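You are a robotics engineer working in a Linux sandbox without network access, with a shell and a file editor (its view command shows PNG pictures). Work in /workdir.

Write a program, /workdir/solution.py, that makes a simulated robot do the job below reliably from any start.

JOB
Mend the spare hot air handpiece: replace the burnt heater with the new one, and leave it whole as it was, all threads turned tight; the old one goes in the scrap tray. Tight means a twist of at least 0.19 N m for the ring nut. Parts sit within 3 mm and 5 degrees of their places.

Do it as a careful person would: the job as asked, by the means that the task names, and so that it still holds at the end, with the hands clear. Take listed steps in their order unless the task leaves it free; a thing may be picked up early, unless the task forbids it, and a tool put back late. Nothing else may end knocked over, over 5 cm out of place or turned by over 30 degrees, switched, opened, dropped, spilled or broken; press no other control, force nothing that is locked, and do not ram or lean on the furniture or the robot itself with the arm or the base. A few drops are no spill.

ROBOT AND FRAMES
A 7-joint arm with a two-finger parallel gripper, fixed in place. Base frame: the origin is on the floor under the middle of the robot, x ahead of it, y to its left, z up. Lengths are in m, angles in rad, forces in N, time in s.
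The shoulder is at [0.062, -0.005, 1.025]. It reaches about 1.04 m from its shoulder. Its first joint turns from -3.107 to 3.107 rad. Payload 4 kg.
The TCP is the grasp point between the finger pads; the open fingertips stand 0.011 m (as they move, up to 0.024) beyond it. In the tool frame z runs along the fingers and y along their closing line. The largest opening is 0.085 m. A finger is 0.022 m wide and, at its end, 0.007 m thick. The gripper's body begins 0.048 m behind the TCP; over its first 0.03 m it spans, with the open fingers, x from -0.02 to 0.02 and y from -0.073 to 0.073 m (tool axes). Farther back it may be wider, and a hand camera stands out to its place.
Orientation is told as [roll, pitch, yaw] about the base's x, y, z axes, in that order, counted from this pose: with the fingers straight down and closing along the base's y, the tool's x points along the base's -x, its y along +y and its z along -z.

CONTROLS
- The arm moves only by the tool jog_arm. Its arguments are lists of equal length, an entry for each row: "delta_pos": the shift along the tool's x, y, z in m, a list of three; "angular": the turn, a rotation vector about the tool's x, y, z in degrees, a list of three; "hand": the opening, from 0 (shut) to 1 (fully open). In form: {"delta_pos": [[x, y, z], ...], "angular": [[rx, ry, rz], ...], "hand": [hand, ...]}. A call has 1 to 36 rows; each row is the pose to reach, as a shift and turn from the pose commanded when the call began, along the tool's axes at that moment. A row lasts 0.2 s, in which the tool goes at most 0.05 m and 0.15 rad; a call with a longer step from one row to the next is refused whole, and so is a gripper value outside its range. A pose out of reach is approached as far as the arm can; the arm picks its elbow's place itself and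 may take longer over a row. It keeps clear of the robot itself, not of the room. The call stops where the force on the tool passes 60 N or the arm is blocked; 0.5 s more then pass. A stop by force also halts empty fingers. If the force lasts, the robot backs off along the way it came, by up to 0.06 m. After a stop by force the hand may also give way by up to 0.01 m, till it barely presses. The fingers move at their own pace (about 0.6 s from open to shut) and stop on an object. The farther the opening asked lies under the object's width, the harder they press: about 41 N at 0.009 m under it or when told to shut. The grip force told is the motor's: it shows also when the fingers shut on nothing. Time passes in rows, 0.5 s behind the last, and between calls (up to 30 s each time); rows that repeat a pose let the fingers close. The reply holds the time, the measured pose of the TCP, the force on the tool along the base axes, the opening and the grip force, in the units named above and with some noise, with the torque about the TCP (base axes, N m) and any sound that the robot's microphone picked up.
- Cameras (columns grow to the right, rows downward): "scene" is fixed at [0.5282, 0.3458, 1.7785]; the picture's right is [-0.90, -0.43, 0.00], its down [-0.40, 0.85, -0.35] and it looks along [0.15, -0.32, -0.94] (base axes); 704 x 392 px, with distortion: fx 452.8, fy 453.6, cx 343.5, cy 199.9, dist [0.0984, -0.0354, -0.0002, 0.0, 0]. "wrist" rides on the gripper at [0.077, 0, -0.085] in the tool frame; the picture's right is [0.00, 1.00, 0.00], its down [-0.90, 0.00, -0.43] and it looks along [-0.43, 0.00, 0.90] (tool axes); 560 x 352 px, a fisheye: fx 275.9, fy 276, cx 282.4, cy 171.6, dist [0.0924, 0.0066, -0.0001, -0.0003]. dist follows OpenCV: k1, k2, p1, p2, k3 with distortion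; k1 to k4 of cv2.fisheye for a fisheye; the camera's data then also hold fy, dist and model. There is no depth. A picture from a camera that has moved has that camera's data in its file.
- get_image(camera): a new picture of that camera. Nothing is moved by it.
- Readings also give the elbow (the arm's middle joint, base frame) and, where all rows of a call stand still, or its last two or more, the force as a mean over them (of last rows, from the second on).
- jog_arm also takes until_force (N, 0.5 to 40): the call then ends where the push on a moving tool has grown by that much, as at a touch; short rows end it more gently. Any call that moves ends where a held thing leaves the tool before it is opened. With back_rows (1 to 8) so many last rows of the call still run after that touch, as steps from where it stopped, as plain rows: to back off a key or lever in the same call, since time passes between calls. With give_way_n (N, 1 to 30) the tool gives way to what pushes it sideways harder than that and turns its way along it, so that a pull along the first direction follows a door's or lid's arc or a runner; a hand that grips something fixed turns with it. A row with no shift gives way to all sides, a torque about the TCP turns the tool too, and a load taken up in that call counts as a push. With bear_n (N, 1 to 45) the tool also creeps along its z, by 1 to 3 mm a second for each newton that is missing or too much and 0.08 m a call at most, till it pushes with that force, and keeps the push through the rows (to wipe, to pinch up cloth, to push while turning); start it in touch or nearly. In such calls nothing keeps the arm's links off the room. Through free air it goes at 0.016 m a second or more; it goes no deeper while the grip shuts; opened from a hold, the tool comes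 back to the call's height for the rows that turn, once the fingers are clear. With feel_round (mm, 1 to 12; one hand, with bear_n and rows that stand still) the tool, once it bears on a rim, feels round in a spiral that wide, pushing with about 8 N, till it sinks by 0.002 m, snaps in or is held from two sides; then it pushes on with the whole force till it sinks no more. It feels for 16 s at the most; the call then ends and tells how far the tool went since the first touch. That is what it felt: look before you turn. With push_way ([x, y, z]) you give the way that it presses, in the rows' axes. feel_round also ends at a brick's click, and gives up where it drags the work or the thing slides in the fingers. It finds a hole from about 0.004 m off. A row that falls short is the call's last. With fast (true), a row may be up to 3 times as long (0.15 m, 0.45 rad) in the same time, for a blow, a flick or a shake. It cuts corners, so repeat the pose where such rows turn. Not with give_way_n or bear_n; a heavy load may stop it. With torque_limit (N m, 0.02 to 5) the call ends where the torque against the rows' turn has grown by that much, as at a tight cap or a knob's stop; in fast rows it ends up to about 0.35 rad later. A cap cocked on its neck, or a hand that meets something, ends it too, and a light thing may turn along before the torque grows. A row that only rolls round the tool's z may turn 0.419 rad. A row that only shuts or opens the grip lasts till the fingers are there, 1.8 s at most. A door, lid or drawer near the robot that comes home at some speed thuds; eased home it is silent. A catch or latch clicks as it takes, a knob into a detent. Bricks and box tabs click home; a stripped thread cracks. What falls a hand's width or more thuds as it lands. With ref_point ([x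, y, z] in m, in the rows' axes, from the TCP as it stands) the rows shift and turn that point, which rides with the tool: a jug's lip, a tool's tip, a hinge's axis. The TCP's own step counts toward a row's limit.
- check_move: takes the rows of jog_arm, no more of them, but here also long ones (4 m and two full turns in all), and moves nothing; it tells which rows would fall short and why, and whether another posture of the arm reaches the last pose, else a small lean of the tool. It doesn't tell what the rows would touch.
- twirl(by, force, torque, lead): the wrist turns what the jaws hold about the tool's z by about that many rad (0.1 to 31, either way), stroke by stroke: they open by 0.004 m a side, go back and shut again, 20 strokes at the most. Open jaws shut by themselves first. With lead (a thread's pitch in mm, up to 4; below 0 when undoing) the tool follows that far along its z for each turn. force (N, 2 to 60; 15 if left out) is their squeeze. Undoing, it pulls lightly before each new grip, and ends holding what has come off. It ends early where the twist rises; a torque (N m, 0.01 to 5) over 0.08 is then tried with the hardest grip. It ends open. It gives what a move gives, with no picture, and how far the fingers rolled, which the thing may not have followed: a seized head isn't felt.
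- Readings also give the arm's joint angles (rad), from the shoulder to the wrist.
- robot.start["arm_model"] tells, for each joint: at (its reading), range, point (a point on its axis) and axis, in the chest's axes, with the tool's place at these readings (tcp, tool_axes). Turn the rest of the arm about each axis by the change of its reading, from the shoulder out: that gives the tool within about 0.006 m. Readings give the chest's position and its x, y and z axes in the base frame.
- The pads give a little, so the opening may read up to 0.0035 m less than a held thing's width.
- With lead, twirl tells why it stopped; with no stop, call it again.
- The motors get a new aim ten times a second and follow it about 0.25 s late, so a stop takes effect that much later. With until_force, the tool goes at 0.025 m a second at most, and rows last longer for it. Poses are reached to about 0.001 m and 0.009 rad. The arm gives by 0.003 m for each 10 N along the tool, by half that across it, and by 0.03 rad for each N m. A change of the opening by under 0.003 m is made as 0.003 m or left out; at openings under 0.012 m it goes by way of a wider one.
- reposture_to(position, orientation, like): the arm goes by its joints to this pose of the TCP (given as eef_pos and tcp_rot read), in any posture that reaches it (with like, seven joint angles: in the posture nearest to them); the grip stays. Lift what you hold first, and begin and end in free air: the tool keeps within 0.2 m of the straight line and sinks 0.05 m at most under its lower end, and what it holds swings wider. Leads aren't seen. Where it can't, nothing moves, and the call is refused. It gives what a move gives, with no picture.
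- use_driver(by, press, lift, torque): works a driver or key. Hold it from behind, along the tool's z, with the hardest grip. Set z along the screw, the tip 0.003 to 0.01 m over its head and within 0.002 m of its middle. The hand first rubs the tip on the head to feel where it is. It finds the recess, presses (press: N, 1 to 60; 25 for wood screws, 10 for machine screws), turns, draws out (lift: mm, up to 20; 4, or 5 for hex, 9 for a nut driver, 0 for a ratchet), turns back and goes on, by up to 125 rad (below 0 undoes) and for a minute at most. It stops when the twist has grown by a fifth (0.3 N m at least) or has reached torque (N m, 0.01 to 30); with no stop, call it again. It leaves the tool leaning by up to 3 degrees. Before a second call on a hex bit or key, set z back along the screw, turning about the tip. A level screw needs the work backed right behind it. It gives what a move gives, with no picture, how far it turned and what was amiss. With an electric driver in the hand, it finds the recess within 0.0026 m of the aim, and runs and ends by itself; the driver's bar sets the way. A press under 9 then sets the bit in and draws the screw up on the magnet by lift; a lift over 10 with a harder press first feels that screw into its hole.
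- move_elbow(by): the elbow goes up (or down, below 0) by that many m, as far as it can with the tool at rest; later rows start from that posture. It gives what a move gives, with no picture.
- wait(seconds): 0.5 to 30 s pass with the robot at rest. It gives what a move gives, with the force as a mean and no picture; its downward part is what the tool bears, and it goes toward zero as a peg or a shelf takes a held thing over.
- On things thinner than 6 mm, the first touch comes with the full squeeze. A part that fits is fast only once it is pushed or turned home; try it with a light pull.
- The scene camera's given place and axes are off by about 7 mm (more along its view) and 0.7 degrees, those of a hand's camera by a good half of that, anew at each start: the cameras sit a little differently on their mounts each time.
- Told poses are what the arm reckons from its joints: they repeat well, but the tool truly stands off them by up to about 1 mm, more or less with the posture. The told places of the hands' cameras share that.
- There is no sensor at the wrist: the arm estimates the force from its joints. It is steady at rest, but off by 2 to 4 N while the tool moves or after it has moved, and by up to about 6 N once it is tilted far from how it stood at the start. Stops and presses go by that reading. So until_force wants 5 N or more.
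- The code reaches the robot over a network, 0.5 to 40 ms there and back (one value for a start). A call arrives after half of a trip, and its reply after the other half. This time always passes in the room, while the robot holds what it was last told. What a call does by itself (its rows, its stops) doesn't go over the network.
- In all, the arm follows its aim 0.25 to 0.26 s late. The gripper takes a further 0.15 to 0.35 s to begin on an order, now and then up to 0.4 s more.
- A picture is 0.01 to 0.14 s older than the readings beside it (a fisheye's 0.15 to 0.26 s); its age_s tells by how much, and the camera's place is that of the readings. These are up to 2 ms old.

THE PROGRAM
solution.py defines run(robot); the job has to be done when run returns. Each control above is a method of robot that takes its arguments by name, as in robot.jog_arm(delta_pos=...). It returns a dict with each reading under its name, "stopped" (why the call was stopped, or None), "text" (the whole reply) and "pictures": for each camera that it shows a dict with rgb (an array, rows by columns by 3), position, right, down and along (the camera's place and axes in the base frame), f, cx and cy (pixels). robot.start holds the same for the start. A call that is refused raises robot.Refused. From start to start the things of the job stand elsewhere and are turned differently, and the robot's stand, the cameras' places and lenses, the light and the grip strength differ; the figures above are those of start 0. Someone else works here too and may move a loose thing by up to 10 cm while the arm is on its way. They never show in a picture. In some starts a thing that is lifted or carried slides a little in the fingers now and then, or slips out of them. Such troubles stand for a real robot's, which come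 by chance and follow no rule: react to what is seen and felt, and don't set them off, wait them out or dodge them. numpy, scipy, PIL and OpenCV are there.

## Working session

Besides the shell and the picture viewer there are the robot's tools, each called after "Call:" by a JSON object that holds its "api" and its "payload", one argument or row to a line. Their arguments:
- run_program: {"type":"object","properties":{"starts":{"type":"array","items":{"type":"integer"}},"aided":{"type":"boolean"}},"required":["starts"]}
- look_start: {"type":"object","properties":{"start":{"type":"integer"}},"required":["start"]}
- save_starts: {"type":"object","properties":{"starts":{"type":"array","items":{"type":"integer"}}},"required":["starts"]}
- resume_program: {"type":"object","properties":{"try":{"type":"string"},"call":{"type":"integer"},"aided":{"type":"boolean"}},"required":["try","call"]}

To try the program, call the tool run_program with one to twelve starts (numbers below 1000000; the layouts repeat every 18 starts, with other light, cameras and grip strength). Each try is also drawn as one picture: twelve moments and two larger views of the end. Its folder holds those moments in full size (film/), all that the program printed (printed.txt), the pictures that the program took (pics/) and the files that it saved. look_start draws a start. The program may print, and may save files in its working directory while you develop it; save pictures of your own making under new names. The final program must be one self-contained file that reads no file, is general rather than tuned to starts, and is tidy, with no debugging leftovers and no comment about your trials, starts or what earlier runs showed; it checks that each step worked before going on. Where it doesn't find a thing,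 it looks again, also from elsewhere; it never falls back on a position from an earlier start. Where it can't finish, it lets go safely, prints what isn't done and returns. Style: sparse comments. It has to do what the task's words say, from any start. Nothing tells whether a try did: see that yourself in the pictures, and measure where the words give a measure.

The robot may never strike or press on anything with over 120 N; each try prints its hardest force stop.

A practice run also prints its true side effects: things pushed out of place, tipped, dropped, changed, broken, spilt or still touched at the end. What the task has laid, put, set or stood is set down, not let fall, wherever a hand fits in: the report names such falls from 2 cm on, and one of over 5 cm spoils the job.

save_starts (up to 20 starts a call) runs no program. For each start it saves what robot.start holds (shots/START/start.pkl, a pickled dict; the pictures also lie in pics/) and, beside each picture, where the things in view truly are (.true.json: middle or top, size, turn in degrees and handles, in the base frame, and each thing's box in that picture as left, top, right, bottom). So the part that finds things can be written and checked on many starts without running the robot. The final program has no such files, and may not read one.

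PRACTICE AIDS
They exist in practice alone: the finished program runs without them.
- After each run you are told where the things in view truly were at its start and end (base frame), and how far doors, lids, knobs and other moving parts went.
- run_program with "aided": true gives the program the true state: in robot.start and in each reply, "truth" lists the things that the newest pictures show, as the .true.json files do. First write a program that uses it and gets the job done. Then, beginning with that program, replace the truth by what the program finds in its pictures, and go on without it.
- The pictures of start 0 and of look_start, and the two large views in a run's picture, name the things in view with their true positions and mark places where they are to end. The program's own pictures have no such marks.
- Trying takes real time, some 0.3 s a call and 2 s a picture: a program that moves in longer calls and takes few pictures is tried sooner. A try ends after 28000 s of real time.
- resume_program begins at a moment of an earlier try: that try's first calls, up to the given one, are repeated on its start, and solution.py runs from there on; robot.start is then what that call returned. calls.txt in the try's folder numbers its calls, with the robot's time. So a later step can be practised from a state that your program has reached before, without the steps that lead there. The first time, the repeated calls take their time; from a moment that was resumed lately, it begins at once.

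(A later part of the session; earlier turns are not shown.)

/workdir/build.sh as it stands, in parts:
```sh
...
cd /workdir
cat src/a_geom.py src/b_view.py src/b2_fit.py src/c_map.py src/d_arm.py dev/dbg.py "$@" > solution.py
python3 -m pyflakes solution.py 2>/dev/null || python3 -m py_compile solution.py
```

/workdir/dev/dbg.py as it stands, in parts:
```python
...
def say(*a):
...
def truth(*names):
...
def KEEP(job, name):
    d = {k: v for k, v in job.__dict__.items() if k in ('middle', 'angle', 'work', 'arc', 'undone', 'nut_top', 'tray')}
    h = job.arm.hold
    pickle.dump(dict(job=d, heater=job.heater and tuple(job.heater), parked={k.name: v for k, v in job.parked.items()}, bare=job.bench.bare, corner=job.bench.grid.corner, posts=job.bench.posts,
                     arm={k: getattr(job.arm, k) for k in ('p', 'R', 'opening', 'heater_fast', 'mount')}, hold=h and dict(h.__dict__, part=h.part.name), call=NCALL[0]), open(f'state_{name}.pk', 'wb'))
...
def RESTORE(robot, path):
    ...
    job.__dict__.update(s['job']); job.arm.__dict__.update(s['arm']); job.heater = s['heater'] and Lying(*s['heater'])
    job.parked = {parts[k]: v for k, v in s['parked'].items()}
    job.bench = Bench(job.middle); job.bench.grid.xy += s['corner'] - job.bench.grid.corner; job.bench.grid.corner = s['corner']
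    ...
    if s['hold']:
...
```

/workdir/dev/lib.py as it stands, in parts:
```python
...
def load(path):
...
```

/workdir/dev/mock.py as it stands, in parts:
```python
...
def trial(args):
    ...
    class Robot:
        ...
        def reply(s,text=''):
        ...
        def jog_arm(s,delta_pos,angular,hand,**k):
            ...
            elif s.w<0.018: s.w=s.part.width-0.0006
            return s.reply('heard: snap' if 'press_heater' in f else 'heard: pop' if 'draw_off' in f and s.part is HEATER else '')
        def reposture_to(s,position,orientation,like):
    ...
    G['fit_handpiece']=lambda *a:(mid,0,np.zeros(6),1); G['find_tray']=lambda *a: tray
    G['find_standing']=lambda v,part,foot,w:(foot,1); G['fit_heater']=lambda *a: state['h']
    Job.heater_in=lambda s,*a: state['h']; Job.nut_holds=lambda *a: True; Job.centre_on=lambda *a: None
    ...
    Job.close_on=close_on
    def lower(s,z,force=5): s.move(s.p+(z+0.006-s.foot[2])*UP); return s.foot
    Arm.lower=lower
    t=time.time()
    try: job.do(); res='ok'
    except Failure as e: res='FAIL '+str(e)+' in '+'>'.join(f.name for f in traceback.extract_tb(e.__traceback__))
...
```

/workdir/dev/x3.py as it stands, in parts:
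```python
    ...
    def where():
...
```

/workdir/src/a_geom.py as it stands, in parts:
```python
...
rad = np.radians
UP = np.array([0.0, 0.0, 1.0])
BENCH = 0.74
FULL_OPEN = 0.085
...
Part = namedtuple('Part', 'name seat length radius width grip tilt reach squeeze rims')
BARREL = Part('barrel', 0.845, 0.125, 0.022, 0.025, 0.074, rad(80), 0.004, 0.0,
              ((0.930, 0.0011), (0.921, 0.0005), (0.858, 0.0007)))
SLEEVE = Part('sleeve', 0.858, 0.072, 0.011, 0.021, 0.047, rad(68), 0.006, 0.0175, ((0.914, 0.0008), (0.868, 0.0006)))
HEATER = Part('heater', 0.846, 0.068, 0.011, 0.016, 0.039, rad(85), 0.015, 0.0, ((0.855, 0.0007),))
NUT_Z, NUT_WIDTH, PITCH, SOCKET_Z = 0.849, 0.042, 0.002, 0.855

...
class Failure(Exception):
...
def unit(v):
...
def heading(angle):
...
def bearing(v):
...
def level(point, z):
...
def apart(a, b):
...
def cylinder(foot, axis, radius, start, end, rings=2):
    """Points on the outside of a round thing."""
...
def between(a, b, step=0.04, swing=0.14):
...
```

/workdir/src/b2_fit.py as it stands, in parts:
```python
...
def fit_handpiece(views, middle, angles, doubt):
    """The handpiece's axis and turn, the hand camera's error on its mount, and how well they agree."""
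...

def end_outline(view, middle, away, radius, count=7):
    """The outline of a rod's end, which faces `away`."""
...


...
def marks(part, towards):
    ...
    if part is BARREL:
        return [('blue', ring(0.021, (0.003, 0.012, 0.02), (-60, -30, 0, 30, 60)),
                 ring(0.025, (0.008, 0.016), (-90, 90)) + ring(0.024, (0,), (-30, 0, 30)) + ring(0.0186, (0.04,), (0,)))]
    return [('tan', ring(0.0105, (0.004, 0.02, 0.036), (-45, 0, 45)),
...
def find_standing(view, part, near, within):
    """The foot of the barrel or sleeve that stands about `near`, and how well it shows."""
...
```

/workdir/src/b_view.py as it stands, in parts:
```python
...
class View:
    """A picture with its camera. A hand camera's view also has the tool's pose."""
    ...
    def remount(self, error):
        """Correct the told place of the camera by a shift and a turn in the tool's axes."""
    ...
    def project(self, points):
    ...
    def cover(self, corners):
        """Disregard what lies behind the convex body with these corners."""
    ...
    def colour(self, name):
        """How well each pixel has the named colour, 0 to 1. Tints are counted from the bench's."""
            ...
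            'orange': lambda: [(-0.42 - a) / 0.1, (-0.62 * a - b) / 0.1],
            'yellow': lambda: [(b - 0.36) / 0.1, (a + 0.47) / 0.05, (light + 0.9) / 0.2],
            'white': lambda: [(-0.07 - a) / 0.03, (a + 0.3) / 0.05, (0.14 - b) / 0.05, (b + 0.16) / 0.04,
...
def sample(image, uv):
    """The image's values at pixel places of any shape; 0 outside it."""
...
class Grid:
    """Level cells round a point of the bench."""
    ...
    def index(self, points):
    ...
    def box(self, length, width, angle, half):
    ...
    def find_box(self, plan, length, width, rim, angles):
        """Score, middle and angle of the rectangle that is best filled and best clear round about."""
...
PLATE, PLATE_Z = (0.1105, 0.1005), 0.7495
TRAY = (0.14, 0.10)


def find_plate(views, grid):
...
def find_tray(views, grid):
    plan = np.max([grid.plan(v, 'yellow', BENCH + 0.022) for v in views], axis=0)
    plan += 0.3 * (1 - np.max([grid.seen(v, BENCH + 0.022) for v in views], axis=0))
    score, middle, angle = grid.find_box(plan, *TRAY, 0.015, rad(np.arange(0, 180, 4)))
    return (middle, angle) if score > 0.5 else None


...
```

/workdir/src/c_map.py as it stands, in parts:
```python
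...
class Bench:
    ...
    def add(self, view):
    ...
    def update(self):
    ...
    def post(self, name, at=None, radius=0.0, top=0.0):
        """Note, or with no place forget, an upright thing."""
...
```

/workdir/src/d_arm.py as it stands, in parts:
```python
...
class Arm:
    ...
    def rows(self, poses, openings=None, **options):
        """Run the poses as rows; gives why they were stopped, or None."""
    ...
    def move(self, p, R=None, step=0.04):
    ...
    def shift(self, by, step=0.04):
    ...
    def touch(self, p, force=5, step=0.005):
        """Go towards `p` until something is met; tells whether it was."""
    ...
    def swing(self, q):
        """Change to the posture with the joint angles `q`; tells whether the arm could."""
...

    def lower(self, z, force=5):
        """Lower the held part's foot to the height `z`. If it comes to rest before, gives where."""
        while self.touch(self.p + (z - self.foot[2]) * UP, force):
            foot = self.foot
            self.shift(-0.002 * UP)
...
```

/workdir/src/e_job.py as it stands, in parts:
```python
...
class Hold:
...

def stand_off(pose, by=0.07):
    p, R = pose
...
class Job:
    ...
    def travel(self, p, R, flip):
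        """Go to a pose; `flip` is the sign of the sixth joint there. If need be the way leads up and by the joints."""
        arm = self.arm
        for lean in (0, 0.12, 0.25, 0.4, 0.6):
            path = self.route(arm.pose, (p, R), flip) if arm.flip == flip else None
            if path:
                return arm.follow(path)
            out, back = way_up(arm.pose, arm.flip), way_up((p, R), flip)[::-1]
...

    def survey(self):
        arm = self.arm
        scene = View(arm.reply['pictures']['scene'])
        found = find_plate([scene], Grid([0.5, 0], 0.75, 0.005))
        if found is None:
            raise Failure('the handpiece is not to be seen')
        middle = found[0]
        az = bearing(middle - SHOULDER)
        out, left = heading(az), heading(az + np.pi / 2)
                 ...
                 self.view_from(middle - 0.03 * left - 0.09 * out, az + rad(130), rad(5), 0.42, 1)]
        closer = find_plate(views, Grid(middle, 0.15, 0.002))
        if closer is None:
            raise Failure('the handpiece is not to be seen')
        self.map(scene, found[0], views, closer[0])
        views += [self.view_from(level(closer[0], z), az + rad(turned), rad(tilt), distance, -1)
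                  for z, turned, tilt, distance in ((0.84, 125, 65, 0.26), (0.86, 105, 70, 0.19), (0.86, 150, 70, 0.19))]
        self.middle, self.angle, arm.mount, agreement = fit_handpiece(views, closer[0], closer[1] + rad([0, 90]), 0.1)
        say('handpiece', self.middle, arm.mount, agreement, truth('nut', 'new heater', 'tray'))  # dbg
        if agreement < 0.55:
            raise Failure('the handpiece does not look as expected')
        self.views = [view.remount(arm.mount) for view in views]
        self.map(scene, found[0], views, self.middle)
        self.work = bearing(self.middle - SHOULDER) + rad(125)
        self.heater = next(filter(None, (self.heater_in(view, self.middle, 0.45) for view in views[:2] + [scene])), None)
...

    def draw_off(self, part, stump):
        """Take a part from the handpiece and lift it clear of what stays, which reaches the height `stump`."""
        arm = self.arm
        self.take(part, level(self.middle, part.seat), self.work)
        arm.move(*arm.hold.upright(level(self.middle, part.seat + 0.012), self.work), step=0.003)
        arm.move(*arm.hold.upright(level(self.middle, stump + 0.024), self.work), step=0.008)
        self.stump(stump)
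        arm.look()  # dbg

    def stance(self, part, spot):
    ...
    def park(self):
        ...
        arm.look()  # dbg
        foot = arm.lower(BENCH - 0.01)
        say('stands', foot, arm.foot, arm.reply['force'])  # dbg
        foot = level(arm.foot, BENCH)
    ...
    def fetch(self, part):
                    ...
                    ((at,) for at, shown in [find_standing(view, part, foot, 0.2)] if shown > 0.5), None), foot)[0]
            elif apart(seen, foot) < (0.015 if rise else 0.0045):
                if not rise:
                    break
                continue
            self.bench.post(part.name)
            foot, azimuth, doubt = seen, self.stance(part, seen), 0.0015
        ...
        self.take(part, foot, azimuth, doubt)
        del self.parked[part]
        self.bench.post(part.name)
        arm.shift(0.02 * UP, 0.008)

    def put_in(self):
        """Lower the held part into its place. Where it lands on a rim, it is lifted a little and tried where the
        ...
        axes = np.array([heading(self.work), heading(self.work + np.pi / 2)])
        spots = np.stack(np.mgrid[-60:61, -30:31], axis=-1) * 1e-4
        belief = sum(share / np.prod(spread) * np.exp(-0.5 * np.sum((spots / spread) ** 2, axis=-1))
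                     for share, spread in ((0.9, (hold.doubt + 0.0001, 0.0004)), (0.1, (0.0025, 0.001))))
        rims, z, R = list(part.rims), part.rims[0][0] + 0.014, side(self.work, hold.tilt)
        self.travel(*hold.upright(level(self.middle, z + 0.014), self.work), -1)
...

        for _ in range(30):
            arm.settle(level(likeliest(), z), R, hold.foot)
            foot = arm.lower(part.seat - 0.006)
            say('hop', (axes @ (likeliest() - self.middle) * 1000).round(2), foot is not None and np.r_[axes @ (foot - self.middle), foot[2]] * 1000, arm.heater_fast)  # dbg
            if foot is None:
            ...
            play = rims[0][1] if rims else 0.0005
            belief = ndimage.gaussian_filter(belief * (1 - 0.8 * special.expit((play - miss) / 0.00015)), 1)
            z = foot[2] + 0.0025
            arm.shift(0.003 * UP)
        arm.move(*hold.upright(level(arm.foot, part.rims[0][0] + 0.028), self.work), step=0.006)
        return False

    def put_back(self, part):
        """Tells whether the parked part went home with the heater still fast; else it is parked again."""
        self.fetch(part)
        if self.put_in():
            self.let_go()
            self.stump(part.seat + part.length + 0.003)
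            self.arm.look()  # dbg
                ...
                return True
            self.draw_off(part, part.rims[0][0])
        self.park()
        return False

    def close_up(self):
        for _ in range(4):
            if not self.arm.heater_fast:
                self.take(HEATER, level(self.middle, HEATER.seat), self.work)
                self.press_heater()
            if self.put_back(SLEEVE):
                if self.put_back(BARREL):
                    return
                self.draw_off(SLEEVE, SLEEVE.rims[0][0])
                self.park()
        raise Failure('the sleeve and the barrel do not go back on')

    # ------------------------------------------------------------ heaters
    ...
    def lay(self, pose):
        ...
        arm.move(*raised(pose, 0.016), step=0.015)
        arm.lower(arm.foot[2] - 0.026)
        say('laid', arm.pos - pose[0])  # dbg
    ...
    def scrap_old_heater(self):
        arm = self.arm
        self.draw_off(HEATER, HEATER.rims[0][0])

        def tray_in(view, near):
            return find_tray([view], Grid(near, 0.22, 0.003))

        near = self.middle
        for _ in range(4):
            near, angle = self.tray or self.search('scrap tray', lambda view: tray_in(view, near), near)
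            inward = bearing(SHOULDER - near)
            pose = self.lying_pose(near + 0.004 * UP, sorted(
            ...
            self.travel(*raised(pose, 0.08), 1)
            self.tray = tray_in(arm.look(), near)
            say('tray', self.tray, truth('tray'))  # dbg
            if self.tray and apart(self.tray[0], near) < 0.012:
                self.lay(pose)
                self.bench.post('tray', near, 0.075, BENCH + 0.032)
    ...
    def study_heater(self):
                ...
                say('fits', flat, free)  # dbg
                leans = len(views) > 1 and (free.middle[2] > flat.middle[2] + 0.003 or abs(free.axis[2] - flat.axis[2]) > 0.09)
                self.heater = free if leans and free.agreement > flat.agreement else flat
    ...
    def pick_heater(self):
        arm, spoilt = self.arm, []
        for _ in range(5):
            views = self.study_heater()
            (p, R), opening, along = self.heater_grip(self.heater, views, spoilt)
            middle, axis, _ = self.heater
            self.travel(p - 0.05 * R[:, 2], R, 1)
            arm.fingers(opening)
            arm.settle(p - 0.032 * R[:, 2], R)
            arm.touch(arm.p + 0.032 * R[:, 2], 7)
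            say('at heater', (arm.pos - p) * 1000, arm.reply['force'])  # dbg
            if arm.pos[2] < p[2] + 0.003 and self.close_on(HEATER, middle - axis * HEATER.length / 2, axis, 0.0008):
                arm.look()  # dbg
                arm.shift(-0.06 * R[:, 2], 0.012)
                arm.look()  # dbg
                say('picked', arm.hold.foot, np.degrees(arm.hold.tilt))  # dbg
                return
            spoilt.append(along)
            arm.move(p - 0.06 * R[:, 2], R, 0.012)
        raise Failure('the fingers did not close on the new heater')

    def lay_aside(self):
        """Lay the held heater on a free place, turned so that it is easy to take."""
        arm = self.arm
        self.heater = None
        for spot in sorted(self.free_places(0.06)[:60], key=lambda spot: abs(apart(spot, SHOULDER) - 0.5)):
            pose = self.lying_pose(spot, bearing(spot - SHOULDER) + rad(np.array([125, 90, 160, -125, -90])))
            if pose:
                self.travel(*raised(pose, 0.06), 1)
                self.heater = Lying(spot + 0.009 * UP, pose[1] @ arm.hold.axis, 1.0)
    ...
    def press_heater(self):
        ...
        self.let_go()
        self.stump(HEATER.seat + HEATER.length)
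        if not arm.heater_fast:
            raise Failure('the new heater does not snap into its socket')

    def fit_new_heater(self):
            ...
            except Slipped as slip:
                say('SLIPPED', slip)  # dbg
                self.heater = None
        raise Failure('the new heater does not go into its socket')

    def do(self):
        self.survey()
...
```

View /workdir/tmp/m.png

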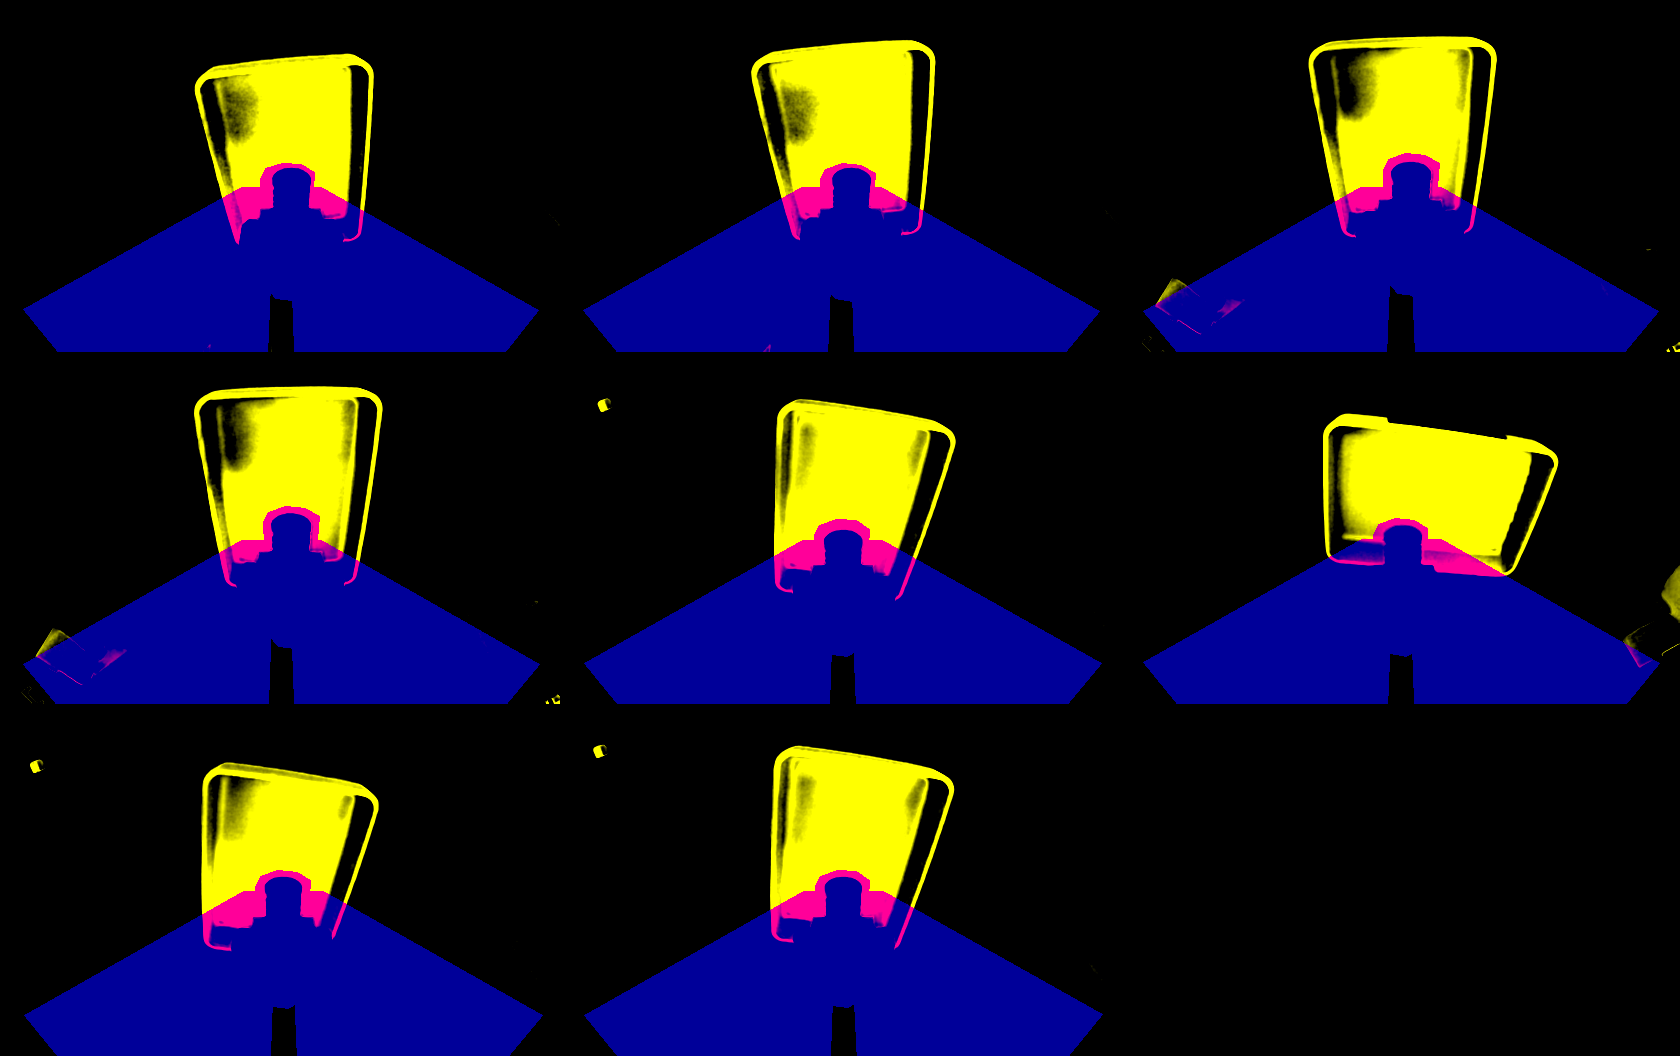

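```bash
cd /workdir && python3 - <<'E'
s=open('src/b_view.py').read()
s=s.replace("(a + 0.47) / 0.05, (light + 0.9) / 0.2],","(a + 0.47) / 0.05, (light + 0.5 + b) / 0.2],")
s=s.replace('''TRAY = (0.14, 0.10)
''','''TRAY, TRAY_Z = (0.14, 0.10), 0.764
''')
s=s.replace('''    plan = np.max([grid.plan(v, 'yellow', BENCH + 0.022) for v in views], axis=0)
    plan += 0.3 * (1 - np.max([grid.seen(v, BENCH + 0.022) for v in views], axis=0))
    score, middle, angle = grid.find_box(plan, *TRAY, 0.015, rad(np.arange(0, 180, 4)))
    return (middle, angle) if score > 0.5 else None
''','''    plan = np.max([grid.plan(v, 'yellow', TRAY_Z) for v in views], axis=0)
    plan += 0.3 * (1 - np.max([grid.seen(v, TRAY_Z) for v in views], axis=0))
    score, middle, angle = grid.find_box(plan, *TRAY, 0.015, rad(np.arange(0, 180, 4)))
    return (middle, angle) if score > 0.5 else None


def tray_shows(view, middle, angle):
    """How well what is seen of this place fits the tray, 0 to 1."""
    grid = Grid(middle, 0.12, 0.003)
    plan, seen = grid.plan(view, 'yellow', TRAY_Z), grid.seen(view, TRAY_Z)
    inner = grid.box(*TRAY, angle, 0.12)
    band = grid.box(*np.add(TRAY, 0.05), angle, 0.12) - inner
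    return (plan * inner).sum() / ((seen * inner).sum() + 1) - (plan * band).sum() / ((seen * band).sum() + 1)
''')
open('src/b_view.py','w').write(s)
E
cat > dev/t7.py <<'E'
exec(open('dev/lib.py').read())
for f in ['024_start44/16','024_start44/18','024_start38/16','024_start38/18','024_start41/16','024_start41/17','024_start41/18','024_start41/20']:
    v=load(f'runs/{f}_scrap_old_heater.pkl'); d=v.d; v.remount(d['mount'])
    name,foot,axis=d['hold']; v.cover(cylinder(foot,axis,0.011,0,0.068,5)@d['rot'].T+d['pos'])
    T=d['truth']['scrap tray']; c=level(T['centre'],BENCH); a=rad(T['yaw'])
    print(f,find_tray([v],Grid(c,0.22,0.003)),c, round(tray_shows(v,c,a),2), [np.array([tray_shows(v,c+r*heading(a+k*np.pi/2),a) for k in range(4)]).round(2) for r in (0.008,0.015,0.025)])
import json
for n in range(36):
    try: st=pickle.load(open(f'shots/{n}/start.pkl','rb'))
    except Exception: continue
    T={t['name']:t for t in json.load(open(glob.glob(f'shots/{n}/**/*scene.true.json',recursive=True)[0]))['things']}
    v=View(st['pictures']['scene']); mid=find_plate([v], Grid([0.5, 0], 0.75, 0.005))[0]
    r=find_tray([v],Grid(mid,0.45,0.004))
    print(n, r and 'scrap tray' in T and round(apart(r[0],T['scrap tray']['centre']),3), end='; ')
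E
python3 dev/t7.py
```

```text
024_start44/16 (array([0.69 , 0.123, 0.74 ]), np.float64(2.234021442552742)) [0.708 0.141 0.74 ] 0.89 [array([0.85, 0.78, 0.8 , 0.81], dtype=float32), array([0.78, 0.62, 0.72, 0.65], dtype=float32), array([0.7 , 0.43, 0.6 , 0.45], dtype=float32)]
024_start44/18 (array([0.681, 0.135, 0.74 ]), np.float64(2.3736477827122884)) [0.708 0.141 0.74 ] 0.89 [array([0.84, 0.78, 0.81, 0.81], dtype=float32), array([0.78, 0.62, 0.72, 0.65], dtype=float32), array([0.7 , 0.44, 0.61, 0.45], dtype=float32)]
024_start38/16 (array([0.638, 0.149, 0.74 ]), np.float64(2.652900463031381)) [0.659 0.164 0.74 ] 0.87 [array([0.84, 0.8 , 0.79, 0.73], dtype=float32), array([0.78, 0.64, 0.71, 0.58], dtype=float32), array([0.71, 0.45, 0.61, 0.39], dtype=float32)]
024_start38/18 (array([0.644, 0.146, 0.74 ]), np.float64(2.652900463031381)) [0.659 0.164 0.74 ] 0.86 [array([0.83, 0.79, 0.78, 0.72], dtype=float32), array([0.77, 0.63, 0.71, 0.56], dtype=float32), array([0.71, 0.45, 0.61, 0.38], dtype=float32)]
024_start41/16 (array([0.684, 0.218, 0.74 ]), np.float64(2.303834612632515)) [0.711 0.221 0.74 ] 0.89 [array([0.83, 0.79, 0.81, 0.8 ], dtype=float32), array([0.77, 0.64, 0.73, 0.64], dtype=float32), array([0.69, 0.47, 0.61, 0.43], dtype=float32)]
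024_start41/17 (array([0.708, 0.224, 0.74 ]), np.float64(0.6981317007977318)) [0.711 0.221 0.74 ] 0.86 [array([0.8 , 0.76, 0.83, 0.8 ], dtype=float32), array([0.7 , 0.65, 0.71, 0.7 ], dtype=float32), array([0.58, 0.5 , 0.55, 0.55], dtype=float32)]
024_start41/18 (array([0.687, 0.206, 0.74 ]), np.float64(2.5132741228718345)) [0.711 0.221 0.74 ] 0.9 [array([0.84, 0.81, 0.81, 0.79], dtype=float32), array([0.78, 0.65, 0.73, 0.63], dtype=float32), array([0.69, 0.48, 0.6 , 0.43], dtype=float32)]
024_start41/20 (array([0.69 , 0.212, 0.74 ]), np.float64(2.303834612632515)) [0.711 0.221 0.74 ] 0.89 [array([0.82, 0.8 , 0.81, 0.79], dtype=float32), array([0.76, 0.64, 0.73, 0.63], dtype=float32), array([0.69, 0.48, 0.61, 0.43], dtype=float32)]
0 False; 1 False; 2 False; 3 False; 4 False; 5 False; 6 False; 7 False; 8 False; 9 False; 10 0.012; 11 False; 12 False; 13 False; 14 False; 15 False; 16 False; 17 False; 18 False; 19 False; 20 False; 21 False; 22 False; 23 False; 24 False; 25 False; 26 False; 27 False; 28 False; 29 False; 30 False; 31 False; 32 False; 33 False; 34 False; 35 False; 
```

```bash
cd /workdir && cat > dev/t8.py <<'E'
exec(open('dev/lib.py').read())
def nut_height(view, middle):
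    heights = np.arange(0.82, 0.885, 0.0005)
    ring = np.array([level(middle, 0) + 0.021 * heading(bearing(view.p - middle) + a) for a in np.linspace(-0.8, 0.8, 9)])
    blue = sample(view.colour('blue'), view.project(ring[:, None] + heights[:, None] * UP)).mean(axis=0)
    return blue @ heights / (blue.sum() + 1e-6), blue.sum()*0.5
for f in ['024_start41/03_view_from','024_start41/04_view_from','024_start41/05_view_from','024_start41/42_view_from','024_start36/03_view_from','024_start38/03_view_from','024_start44/03_view_from']:
    v=load(f'runs/{f}.pkl'); d=v.d
    print(f, nut_height(v, np.array(d['truth']['ring nut']['centre'])), d['pos'])
for f in sorted(glob.glob('runs/02[4-9]*/*_park.pkl')+glob.glob('runs/02[4-9]*/*_fetch.pkl')):
    v=load(f); d=v.d; v.remount(d['mount'])
    if d['hold']: continue
    for part,n in ((BARREL,'steel barrel'),(SLEEVE,'mica sleeve')):
        if n not in d['truth']: continue
        c=np.array(d['truth'][n]['centre'])
        if c[2]>0.8 or apart(c,d['pos'])>0.15 or abs(d['rot'][:,1]@(c-d['pos']))>0.02: continue
        seen,sc=find_standing(v,part,level(c,BENCH),0.03); h=-unit(level(d['rot'][:,2],0))
        print(f,n,round(sc,2),'along',round((seen-c)@h*1000,1),'lat',round((seen-c)@d['rot'][:,1]*1000,1), round(d['pos'][2],3))
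E
python3 dev/t8.py
```

```text
024_start41/03_view_from (np.float64(0.8451707951711437), np.float32(32.964104)) [0.5836 0.146  0.935 ]
024_start41/04_view_from (np.float64(0.8451821867697026), np.float32(32.666065)) [0.6344 0.1286 0.8937]
024_start41/05_view_from (np.float64(0.845856093155667), np.float32(31.774809)) [0.5893 0.0874 0.8944]
024_start41/42_view_from (np.float64(0.8446699529608032), np.float32(33.529808)) [0.5867 0.1416 0.9347]
024_start36/03_view_from (np.float64(0.8543763059929985), np.float32(31.452196)) [0.6389 0.0463 0.9351]
024_start38/03_view_from (np.float64(0.8587260749828601), np.float32(28.240448)) [0.5755 0.0445 0.9354]
024_start44/03_view_from (np.float64(0.8503984140210685), np.float32(32.103043)) [0.5723 0.0481 0.9349]
runs/024_start36/09_park.pkl steel barrel 0.92 along -0.5 lat -2.2 0.815
runs/024_start38/09_park.pkl steel barrel 0.88 along -2.3 lat 0.1 0.816
runs/024_start38/13_park.pkl mica sleeve 0.99 along -1.2 lat -0.3 0.789
runs/024_start41/09_park.pkl steel barrel 0.91 along -1.6 lat -0.9 0.815
runs/024_start41/13_park.pkl mica sleeve 1.0 along 0.9 lat -1.3 0.789
runs/024_start41/32_fetch.pkl mica sleeve 0.96 along 0.2 lat -1.0 0.924
runs/024_start41/33_fetch.pkl mica sleeve 1.0 along 0.6 lat -1.2 0.793
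runs/024_start41/37_fetch.pkl steel barrel 0.89 along -2.9 lat -0.8 0.946
runs/024_start41/38_fetch.pkl steel barrel 0.9 along -1.8 lat -1.0 0.816
runs/024_start44/09_park.pkl steel barrel 0.9 along -1.9 lat 0.5 0.816
runs/024_start44/13_park.pkl mica sleeve 0.98 along -0.1 lat 0.1 0.789
runs/027_start36/09_park.pkl steel barrel 0.92 along 0.9 lat -2.9 0.815
runs/027_start41/09_park.pkl steel barrel 0.92 along -1.7 lat -1.0 0.815
runs/027_start46/09_park.pkl steel barrel 0.89 along -1.6 lat 0.8 0.815
runs/027_start52/09_park.pkl steel barrel 0.9 along -2.1 lat 0.3 0.815
runs/028_start41/12_park.pkl mica sleeve 1.0 along -0.7 lat -0.5 0.789
runs/029_start38/21_park.pkl steel barrel 0.92 along -1.8 lat 0.7 0.815
runs/029_start38/37_park.pkl mica sleeve 1.0 along -0.5 lat -0.5 0.792
runs/029_start41/21_park.pkl steel barrel 0.91 along -0.9 lat -0.6 0.815
runs/029_start41/37_park.pkl mica sleeve 1.0 along 0.6 lat -1.1 0.789
runs/029_start44/21_park.pkl steel barrel 0.9 along -1.7 lat 0.5 0.814
runs/029_start44/37_park.pkl mica sleeve 0.98 along -0.9 lat 0.3 0.792
runs/029_start47/21_park.pkl steel barrel 0.88 along -1.2 lat -0.2 0.816
runs/029_start47/37_park.pkl mica sleeve 0.99 along 0.2 lat 0.1 0.791
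```

```bash
cd /workdir && python3 - <<'E'
def sub(path, *pairs):
    s=open(path).read()
    for a,b in pairs:
        assert s.count(a)==1,(path,a,s.count(a))
        s=s.replace(a,b)
    open(path,'w').write(s)

sub('src/a_geom.py',
("HEATER = Part('heater', 0.846, 0.068, 0.011, 0.016, 0.039, rad(85), 0.015, 0.0, ((0.855, 0.0007),))\nNUT_Z, NUT_WIDTH, PITCH, SOCKET_Z = 0.849, 0.042, 0.002, 0.855",
 "HEATER = Part('heater', 0.846, 0.068, 0.011, 0.016, 0.039, rad(85), 0.010, 0.0, ((0.855, 0.0007),))\nNUT_Z, NUT_WIDTH, PITCH = 0.849, 0.042, 0.002"))

sub('src/b2_fit.py',
("""        return [('blue', ring(0.021, (0.003, 0.012, 0.02), (-60, -30, 0, 30, 60)),
                 ring(0.025, (0.008, 0.016), (-90, 90)) + ring(0.024, (0,), (-30, 0, 30)) + ring(0.0186, (0.04,), (0,)))]""",
"""        return [('blue', ring(0.021, (0.005, 0.014, 0.022), (-60, -30, 0, 30, 60)),
                 ring(0.025, (0.01, 0.018), (-90, 90)) + ring(0.024, (0.002,), (-30, 0, 30)) + ring(0.0186, (0.042,), (0,)))]"""),
("""def end_outline(""", '''def nut_height(view, middle):
    heights = np.arange(0.82, 0.885, 0.0005)
    front = level(middle, 0) + [NUT_WIDTH / 2 * heading(bearing(view.p - middle) + a) for a in np.linspace(-0.8, 0.8, 9)]
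    blue = sample(view.colour('blue'), view.project(front[:, None] + heights[:, None] * UP)).mean(axis=0)
    return blue @ heights / (blue.sum() + 1e-6)


def end_outline('''))

sub('src/d_arm.py',
('''    def lower(self, z, force=5):
        """Lower the held part's foot to the height `z`. If it comes to rest before, gives where."""
        while self.touch(self.p + (z - self.foot[2]) * UP, force):
''','''    def plumb(self, line, z, step, **options):
        """Take the held part's foot up or down to the height `z`, keeping it over the point `line`.
        Gives why that was stopped, or None."""
        start = self.foot[2]
        for k, height in enumerate(np.linspace(start, z, 2 + int(abs(z - start) / 0.03))[1:]):
            if k:
                self.p = self.p + 0.5 * level(self.foot - line, 0)
            goal = level(line, height) - self.R @ self.hold.foot, self.R
            stopped = self.rows(between(self.pose, goal, step), **options)
            if stopped:
                return stopped
        return None

    def lower(self, line, z):
        """Lower the held part's foot to the height `z`. If it comes to rest before, gives where."""
        while self.plumb(line, z, 0.005, until_force=5):
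'''))

sub('src/e_job.py',
('''    def survey(self):
        arm = self.arm
        scene = View(arm.reply['pictures']['scene'])
        found = find_plate([scene], Grid([0.5, 0], 0.75, 0.005))
        if found is None:
            raise Failure('the handpiece is not to be seen')
        middle = found[0]
''','''    def first_look(self):
        """A picture of the scene, and the place of the handpiece's foot plate in it."""
        arm, grid = self.arm, Grid([0.5, 0], 0.75, 0.005)
        scene = View(arm.reply['pictures']['scene'])
        found = find_plate([scene], grid)
        for azimuth in (0.0, -0.8, 0.8):
            if found is None and arm.swing(np.array([azimuth, 0, 0, 1.4, 0, 1.3, 0])):
                scene = arm.look('scene')
                found = find_plate([scene], grid) or find_plate([arm.look()], grid)
        if found is None:
            raise Failure('the handpiece is not to be seen')
        return scene, found[0]

    def survey(self):
        arm = self.arm
        scene, middle = self.first_look()
'''),
('''        closer = find_plate(views, Grid(middle, 0.15, 0.002))
        if closer is None:
            raise Failure('the handpiece is not to be seen')
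        self.map(scene, found[0], views, closer[0])
        views += [self.view_from(level(closer[0], z), az + rad(turned), rad(tilt), distance, -1)
                  for z, turned, tilt, distance in ((0.84, 125, 65, 0.26), (0.86, 105, 70, 0.19), (0.86, 150, 70, 0.19))]
        self.middle, self.angle, arm.mount, agreement = fit_handpiece(views, closer[0], closer[1] + rad([0, 90]), 0.1)
        say('handpiece', self.middle, arm.mount, agreement, truth('nut', 'new heater', 'tray'))  # dbg
        if agreement < 0.55:
            raise Failure('the handpiece does not look as expected')
        self.views = [view.remount(arm.mount) for view in views]
        self.map(scene, found[0], views, self.middle)
''','''        closer, angle = find_plate(views, Grid(middle, 0.15, 0.002)) or find_plate([scene], Grid(middle, 0.15, 0.002))
        self.map(scene, middle, views, closer)
        for more in (0, 12):
            views[2:] = [self.view_from(level(closer, z), az + rad(turned + more), rad(tilt), distance, -1) for
                         z, turned, tilt, distance in ((0.84, 125, 65, 0.26), (0.86, 105, 70, 0.19), (0.86, 150, 70, 0.19))]
            self.middle, self.angle, arm.mount, agreement = fit_handpiece(views, closer, angle + rad([0, 90]), 0.1)
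            say('handpiece', self.middle, arm.mount, agreement, truth('nut', 'new heater', 'tray'))  # dbg
            if agreement > 0.55:
                break
        else:
            raise Failure('the handpiece does not look as expected')
        self.views = [view.remount(arm.mount) for view in views]
        self.map(scene, middle, views, self.middle)
'''),
('''    def draw_off(self, part, stump):
        """Take a part from the handpiece and lift it clear of what stays, which reaches the height `stump`."""
        arm = self.arm
        self.take(part, level(self.middle, part.seat), self.work)
        arm.move(*arm.hold.upright(level(self.middle, part.seat + 0.012), self.work), step=0.003)
        arm.move(*arm.hold.upright(level(self.middle, stump + 0.024), self.work), step=0.008)
        self.stump(stump)
        arm.look()  # dbg
''','''    def lift_clear(self, line):
        """Lift the held part until its foot is clear of the handpiece."""
        arm = self.arm
        top = arm.hold.part.rims[0][0]
        if arm.plumb(line, arm.foot[2] + 0.012, 0.003) or arm.plumb(line, top + 0.024, 0.008):
            raise Failure(f'the {arm.hold.part.name} is stuck')
        self.stump(top)

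    def draw_off(self, part):
        def attempt():
            self.take(part, level(self.middle, part.seat), self.work)
            self.lift_clear(self.middle)
            self.arm.look()  # dbg

        persist(attempt)

    def open_up(self):
        self.undo_nut()
        KEEP(self, 'nut')  # dbg
        for part in (BARREL, SLEEVE):
            self.draw_off(part)
            self.park()
'''),
('''def stand_off(pose''','''def persist(attempt, times=3):
    """Try something again when a part slips from the fingers."""
    for _ in range(times - 1):
        try:
            return attempt()
        except Slipped as slip:
            print(f'Trying again: {slip}.')
            say('SLIPPED', slip)  # dbg
    return attempt()


def stand_off(pose'''),
('''        foot = arm.lower(BENCH - 0.01)
''','''        foot = arm.lower(spot, BENCH - 0.01)
'''),
('''            elif apart(seen, foot) < (0.015 if rise else 0.0045):
                if not rise:
                    break
                continue
''','''            elif apart(seen, foot) < (0.015 if rise else 0.006):
                if rise:
                    continue
                off = (seen - foot) @ heading(azimuth)
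                if abs(off) > 0.0022 or doubt > 0.0005:
                    foot, doubt = foot + off * heading(azimuth), 0.0009
                break
'''),
('''        del self.parked[part]
        self.bench.post(part.name)
        arm.shift(0.02 * UP, 0.008)
''','''        arm.shift(0.02 * UP, 0.008)
        self.bench.post(part.name)
'''),
('''        spots = np.stack(np.mgrid[-60:61, -30:31], axis=-1) * 1e-4
        belief = sum(share / np.prod(spread) * np.exp(-0.5 * np.sum((spots / spread) ** 2, axis=-1))
                     for share, spread in ((0.9, (hold.doubt + 0.0001, 0.0004)), (0.1, (0.0025, 0.001))))
''','''        spots = np.stack(np.mgrid[-80:81, -30:31], axis=-1) * 1e-4
        belief = sum(share / np.prod(spread) * np.exp(-0.5 * np.sum((spots / spread) ** 2, axis=-1)) for share, spread in (
            (0.6, (hold.doubt, 0.0004)), (0.35, (3.5 * hold.doubt, 0.0004)), (0.05, (0.002, 0.001))))
'''),
('''        for _ in range(30):
            arm.settle(level(likeliest(), z), R, hold.foot)
            foot = arm.lower(part.seat - 0.006)
''','''        for _ in range(24 if part is HEATER else 14):
            arm.settle(level(likeliest(), z), R, hold.foot)
            foot = arm.lower(likeliest(), part.seat - 0.006)
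'''),
("(1 - 0.8 * special","(1 - 0.9 * special"),
('''        arm.move(*hold.upright(level(arm.foot, part.rims[0][0] + 0.028), self.work), step=0.006)
        return False
''','''        self.lift_clear(arm.foot)
        return False
'''),
('''        self.fetch(part)
        if self.put_in():
            self.let_go()
''','''        persist(lambda: self.fetch(part))
        try:
            home = self.put_in()
        except Slipped as slip:
            print(f'Feeling for it in the handpiece: {slip}.')
            say('SLIPPED', slip)  # dbg
            self.take(part, level(self.middle, part.seat), self.work)
            home = True
        if home:
            self.let_go()
'''),
("            self.draw_off(part, part.rims[0][0])\n        self.park()\n        return False","            self.draw_off(part)\n        self.park()\n        return False"),
('''        for _ in range(4):
            if not self.arm.heater_fast:
                self.take(HEATER, level(self.middle, HEATER.seat), self.work)
                self.press_heater()
            if self.put_back(SLEEVE):
                if self.put_back(BARREL):
                    return
                self.draw_off(SLEEVE, SLEEVE.rims[0][0])
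                self.park()
        raise Failure('the sleeve and the barrel do not go back on')
''','''        for _ in range(5):
            if not self.arm.heater_fast:
                self.take(HEATER, level(self.middle, HEATER.seat), self.work)
                self.press_heater()
            elif self.put_back(SLEEVE):
                KEEP(self, 'sleeve')  # dbg
                if self.put_back(BARREL) or (self.arm.heater_fast and self.put_back(BARREL)):
                    KEEP(self, 'barrel')  # dbg
                    return
                self.draw_off(SLEEVE)
                self.park()
        raise Failure('the sleeve and the barrel do not go on' if self.arm.heater_fast else 'the heater does not snap in')

    def reassemble(self):
        arm, before = self.arm, self.views[2]
        for again in (False, True):
            if again:
                self.open_up()
            self.close_up()
            self.do_up_nut()
            self.travel(*before.tool, -1)
            rise = nut_height(arm.look(), self.middle) - nut_height(before.remount(arm.mount), self.middle)
            say('end', rise, arm.heater_fast, truth(''))  # dbg
            if arm.heater_fast and rise < 0.0018:
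                return
        raise Failure('the ring nut stands too high' if arm.heater_fast else 'the new heater has come loose')
'''),
("        arm.lower(arm.foot[2] - 0.026)","        arm.lower(arm.foot, arm.foot[2] - 0.026)"),
('''        self.draw_off(HEATER, HEATER.rims[0][0])

        def tray_in(view, near):
            return find_tray([view], Grid(near, 0.22, 0.003))

        near = self.middle
        for _ in range(4):
            near, angle = self.tray or self.search('scrap tray', lambda view: tray_in(view, near), near)
''','''        KEEP(self, 'open')  # dbg
        self.draw_off(HEATER)
        near = self.middle
        for _ in range(4):
            near, angle = self.tray or self.search(
                'scrap tray', lambda view: find_tray([view], Grid(near, 0.25, 0.003)), near)
'''),
('''            self.tray = tray_in(arm.look(), near)
            say('tray', self.tray, truth('tray'))  # dbg
            if self.tray and apart(self.tray[0], near) < 0.012:
''','''            shown = tray_shows(arm.look(), near, angle)
            say('tray', near, shown, truth('tray'))  # dbg
            self.tray = None
            if shown > 0.66:
'''),
("(free.middle[2] > flat.middle[2] + 0.003 or abs(free.axis[2] - flat.axis[2]) > 0.09)","free.middle[2] > flat.middle[2] + 0.0035 and abs(free.axis[2] - flat.axis[2]) > 0.115"),
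("axis, 0.0008):","axis, 0.001):"),
('''        self.stump(HEATER.seat + HEATER.length)
        if not arm.heater_fast:
            raise Failure('the new heater does not snap into its socket')
''','''        self.stump(HEATER.seat + HEATER.length)
        KEEP(self, 'heater')  # dbg
'''),
('''        arm = self.arm
        for _ in range(6):
            try:
''','''        arm = self.arm
        KEEP(self, 'scrapped')  # dbg
        for _ in range(6):
            try:
'''),
("                say('SLIPPED', slip)  # dbg\n                self.heater = None","                print(f'Looking for it again: {slip}.')\n                say('SLIPPED', slip)  # dbg\n                self.heater = None"),
)
s=open('src/e_job.py').read()
s=s[:s.index("    def do(self):")]+'''    def give_up(self):
        """Set down what the hand holds, and take the hand away."""
        arm = self.arm
        if arm.hold:
            try:
                if apart(arm.foot, self.middle) < 0.02 and arm.foot[2] < arm.hold.part.rims[0][0]:
                    self.let_go()
                elif arm.hold.part is HEATER:
                    self.lay_aside()
                else:
                    self.park()
            except Failure:
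                if arm.hold:
                    arm.lower(arm.foot, BENCH - 0.01)
        arm.hold = None
        arm.fingers(min(max(arm.width + 0.012, arm.opening), FULL_OPEN))
        if arm.pos[2] < 1.0:
            arm.touch(arm.p - 0.06 * arm.R[:, 2], 12)


def run(robot):
    job = Job(robot)
    steps = [('find the handpiece', job.survey), ('take it apart', job.open_up),
             ('put the burnt heater in the scrap tray', job.scrap_old_heater), ('fit the new heater', job.fit_new_heater),
             ('put the handpiece together and tighten the ring nut', job.reassemble)]
    try:
        while steps:
            steps[0][1]()
            steps.pop(0)
        print('Done: the heater is replaced and the ring nut is tight.')
    except Exception as failure:
        print(f'Stopped: {failure}. Not done: {"; ".join(name for name, _ in steps)}.')
        import traceback; say('FAIL', traceback.format_exc()); job.arm.look(); job.arm.look('scene')  # dbg
        try:
            job.give_up()
        except Exception as failure:
            print(f'The hand could not be taken clear: {failure}.')
'''
open('src/e_job.py','w').write(s)
m=open('dev/mock.py').read()
m=m.replace("def lower(s,z,force=5)","def lower(s,line,z)").replace("try: job.do(); res='ok'","try: job.survey(); job.open_up(); job.scrap_old_heater(); job.fit_new_heater(); job.reassemble(); res='ok'")
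m=m.replace("G['find_standing']=","G['tray_shows']=lambda *a:1; G['nut_height']=lambda *a:0; G['KEEP']=lambda *a:0; G['find_standing']=").replace("'draw_off' in f","'lift_clear' in f")
open('dev/mock.py','w').write(m)
E
sed -i "s/d = {k: v for k, v in job.__dict__.items() if k in ('middle', 'angle', 'work', 'arc', 'undone', 'nut_top', 'tray')}/d = {k: v for k, v in job.__dict__.items() if k in ('middle', 'angle', 'work', 'arc', 'undone', 'nut_top', 'tray')}; d['views'] = [v.__dict__ if k == 2 else None for k, v in enumerate(job.views)]/" dev/dbg.py
python3 - <<'E'
s=open('/workdir/dev/dbg.py').read()
s=s.replace("    job.parked = {parts[k]","    if 'views' in s['job']:\n        v = View.__new__(View); v.__dict__.update(job.views[2]); job.views = [v] * 3\n    job.parked = {parts[k]")
s=s.replace("pickle.dump(dict(job=d","if name != 'nut' or 1: pickle.dump(dict(job=d")
open('/workdir/dev/dbg.py','w').write(s)
E
./build.sh src/e_job.py && python3 dev/t8.py | grep barrel | cut -c1-90 && time python3 dev/mock.py 0 0 1 3 5 8 14
```

```text
runs/024_start36/09_park.pkl steel barrel 0.9 along 0.9 lat -2.2 0.815
runs/024_start38/09_park.pkl steel barrel 0.87 along -0.9 lat 0.1 0.816
runs/024_start41/09_park.pkl steel barrel 0.9 along -0.3 lat -0.9 0.815
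runs/024_start41/37_fetch.pkl steel barrel 0.88 along -1.7 lat -0.8 0.946
runs/024_start41/38_fetch.pkl steel barrel 0.88 along -0.3 lat -0.8 0.816
runs/024_start44/09_park.pkl steel barrel 0.89 along -0.4 lat 0.5 0.816
runs/027_start36/09_park.pkl steel barrel 0.91 along 2.3 lat -3.1 0.815
runs/027_start41/09_park.pkl steel barrel 0.91 along -0.3 lat -1.0 0.815
runs/027_start46/09_park.pkl steel barrel 0.88 along -0.4 lat 0.6 0.815
runs/027_start52/09_park.pkl steel barrel 0.89 along -0.6 lat 0.1 0.815
runs/029_start38/21_park.pkl steel barrel 0.91 along -0.3 lat 0.6 0.815
runs/029_start41/21_park.pkl steel barrel 0.89 along 0.6 lat -0.5 0.815
runs/029_start44/21_park.pkl steel barrel 0.88 along -0.3 lat 0.4 0.814
runs/029_start47/21_park.pkl steel barrel 0.86 along 0.2 lat -0.1 0.816
0 0 ok t 329 cpu 7 least -0.03 flips 4 relay 0 r 0.83  grip (95, -10, np.float64(0.0)) 0.027 0.041  grip (95, -10, np.float64(0.0)) 0.027 0.041
1 1 ok t 335 cpu 6 least 0.05 flips 4 relay 0 r 0.70  grip (85, 0, np.float64(0.0)) 0.027 0.041  grip (85, 0, np.float64(0.0)) 0.027 0.041
3 3 ok t 334 cpu 6 least 0.04 flips 4 relay 0 r 0.65  grip (85, 0, np.float64(0.0)) 0.027 0.041  grip (85, 0, np.float64(0.0)) 0.027 0.041
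5 5 ok t 321 cpu 6 least 0.01 flips 4 relay 0 r 0.80  grip (75, 0, np.float64(0.0)) 0.027 0.041  grip (75, 0, np.float64(0.0)) 0.027 0.041
8 8 FAIL the hand cannot get at the new heater in trial>fit_new_heater>pick_heater>study_heater><lambda>>heater_grip t 182 cpu 4 least 0.04 flips 3 relay 0 r 0.61 
14 14 ok t 365 cpu 8 least -0.02 flips 4 relay 1 r 0.70  grip (95, 15, np.float64(0.0)) 0.027 0.035  grip (95, 15, np.float64(0.0)) 0.027 0.035  grip (85, 0, np.float64(0.0)) 0.027 0.041  grip (85, 0, np.fl
real	0m22.937s
user	0m19.827s
sys	0m0.606s
```

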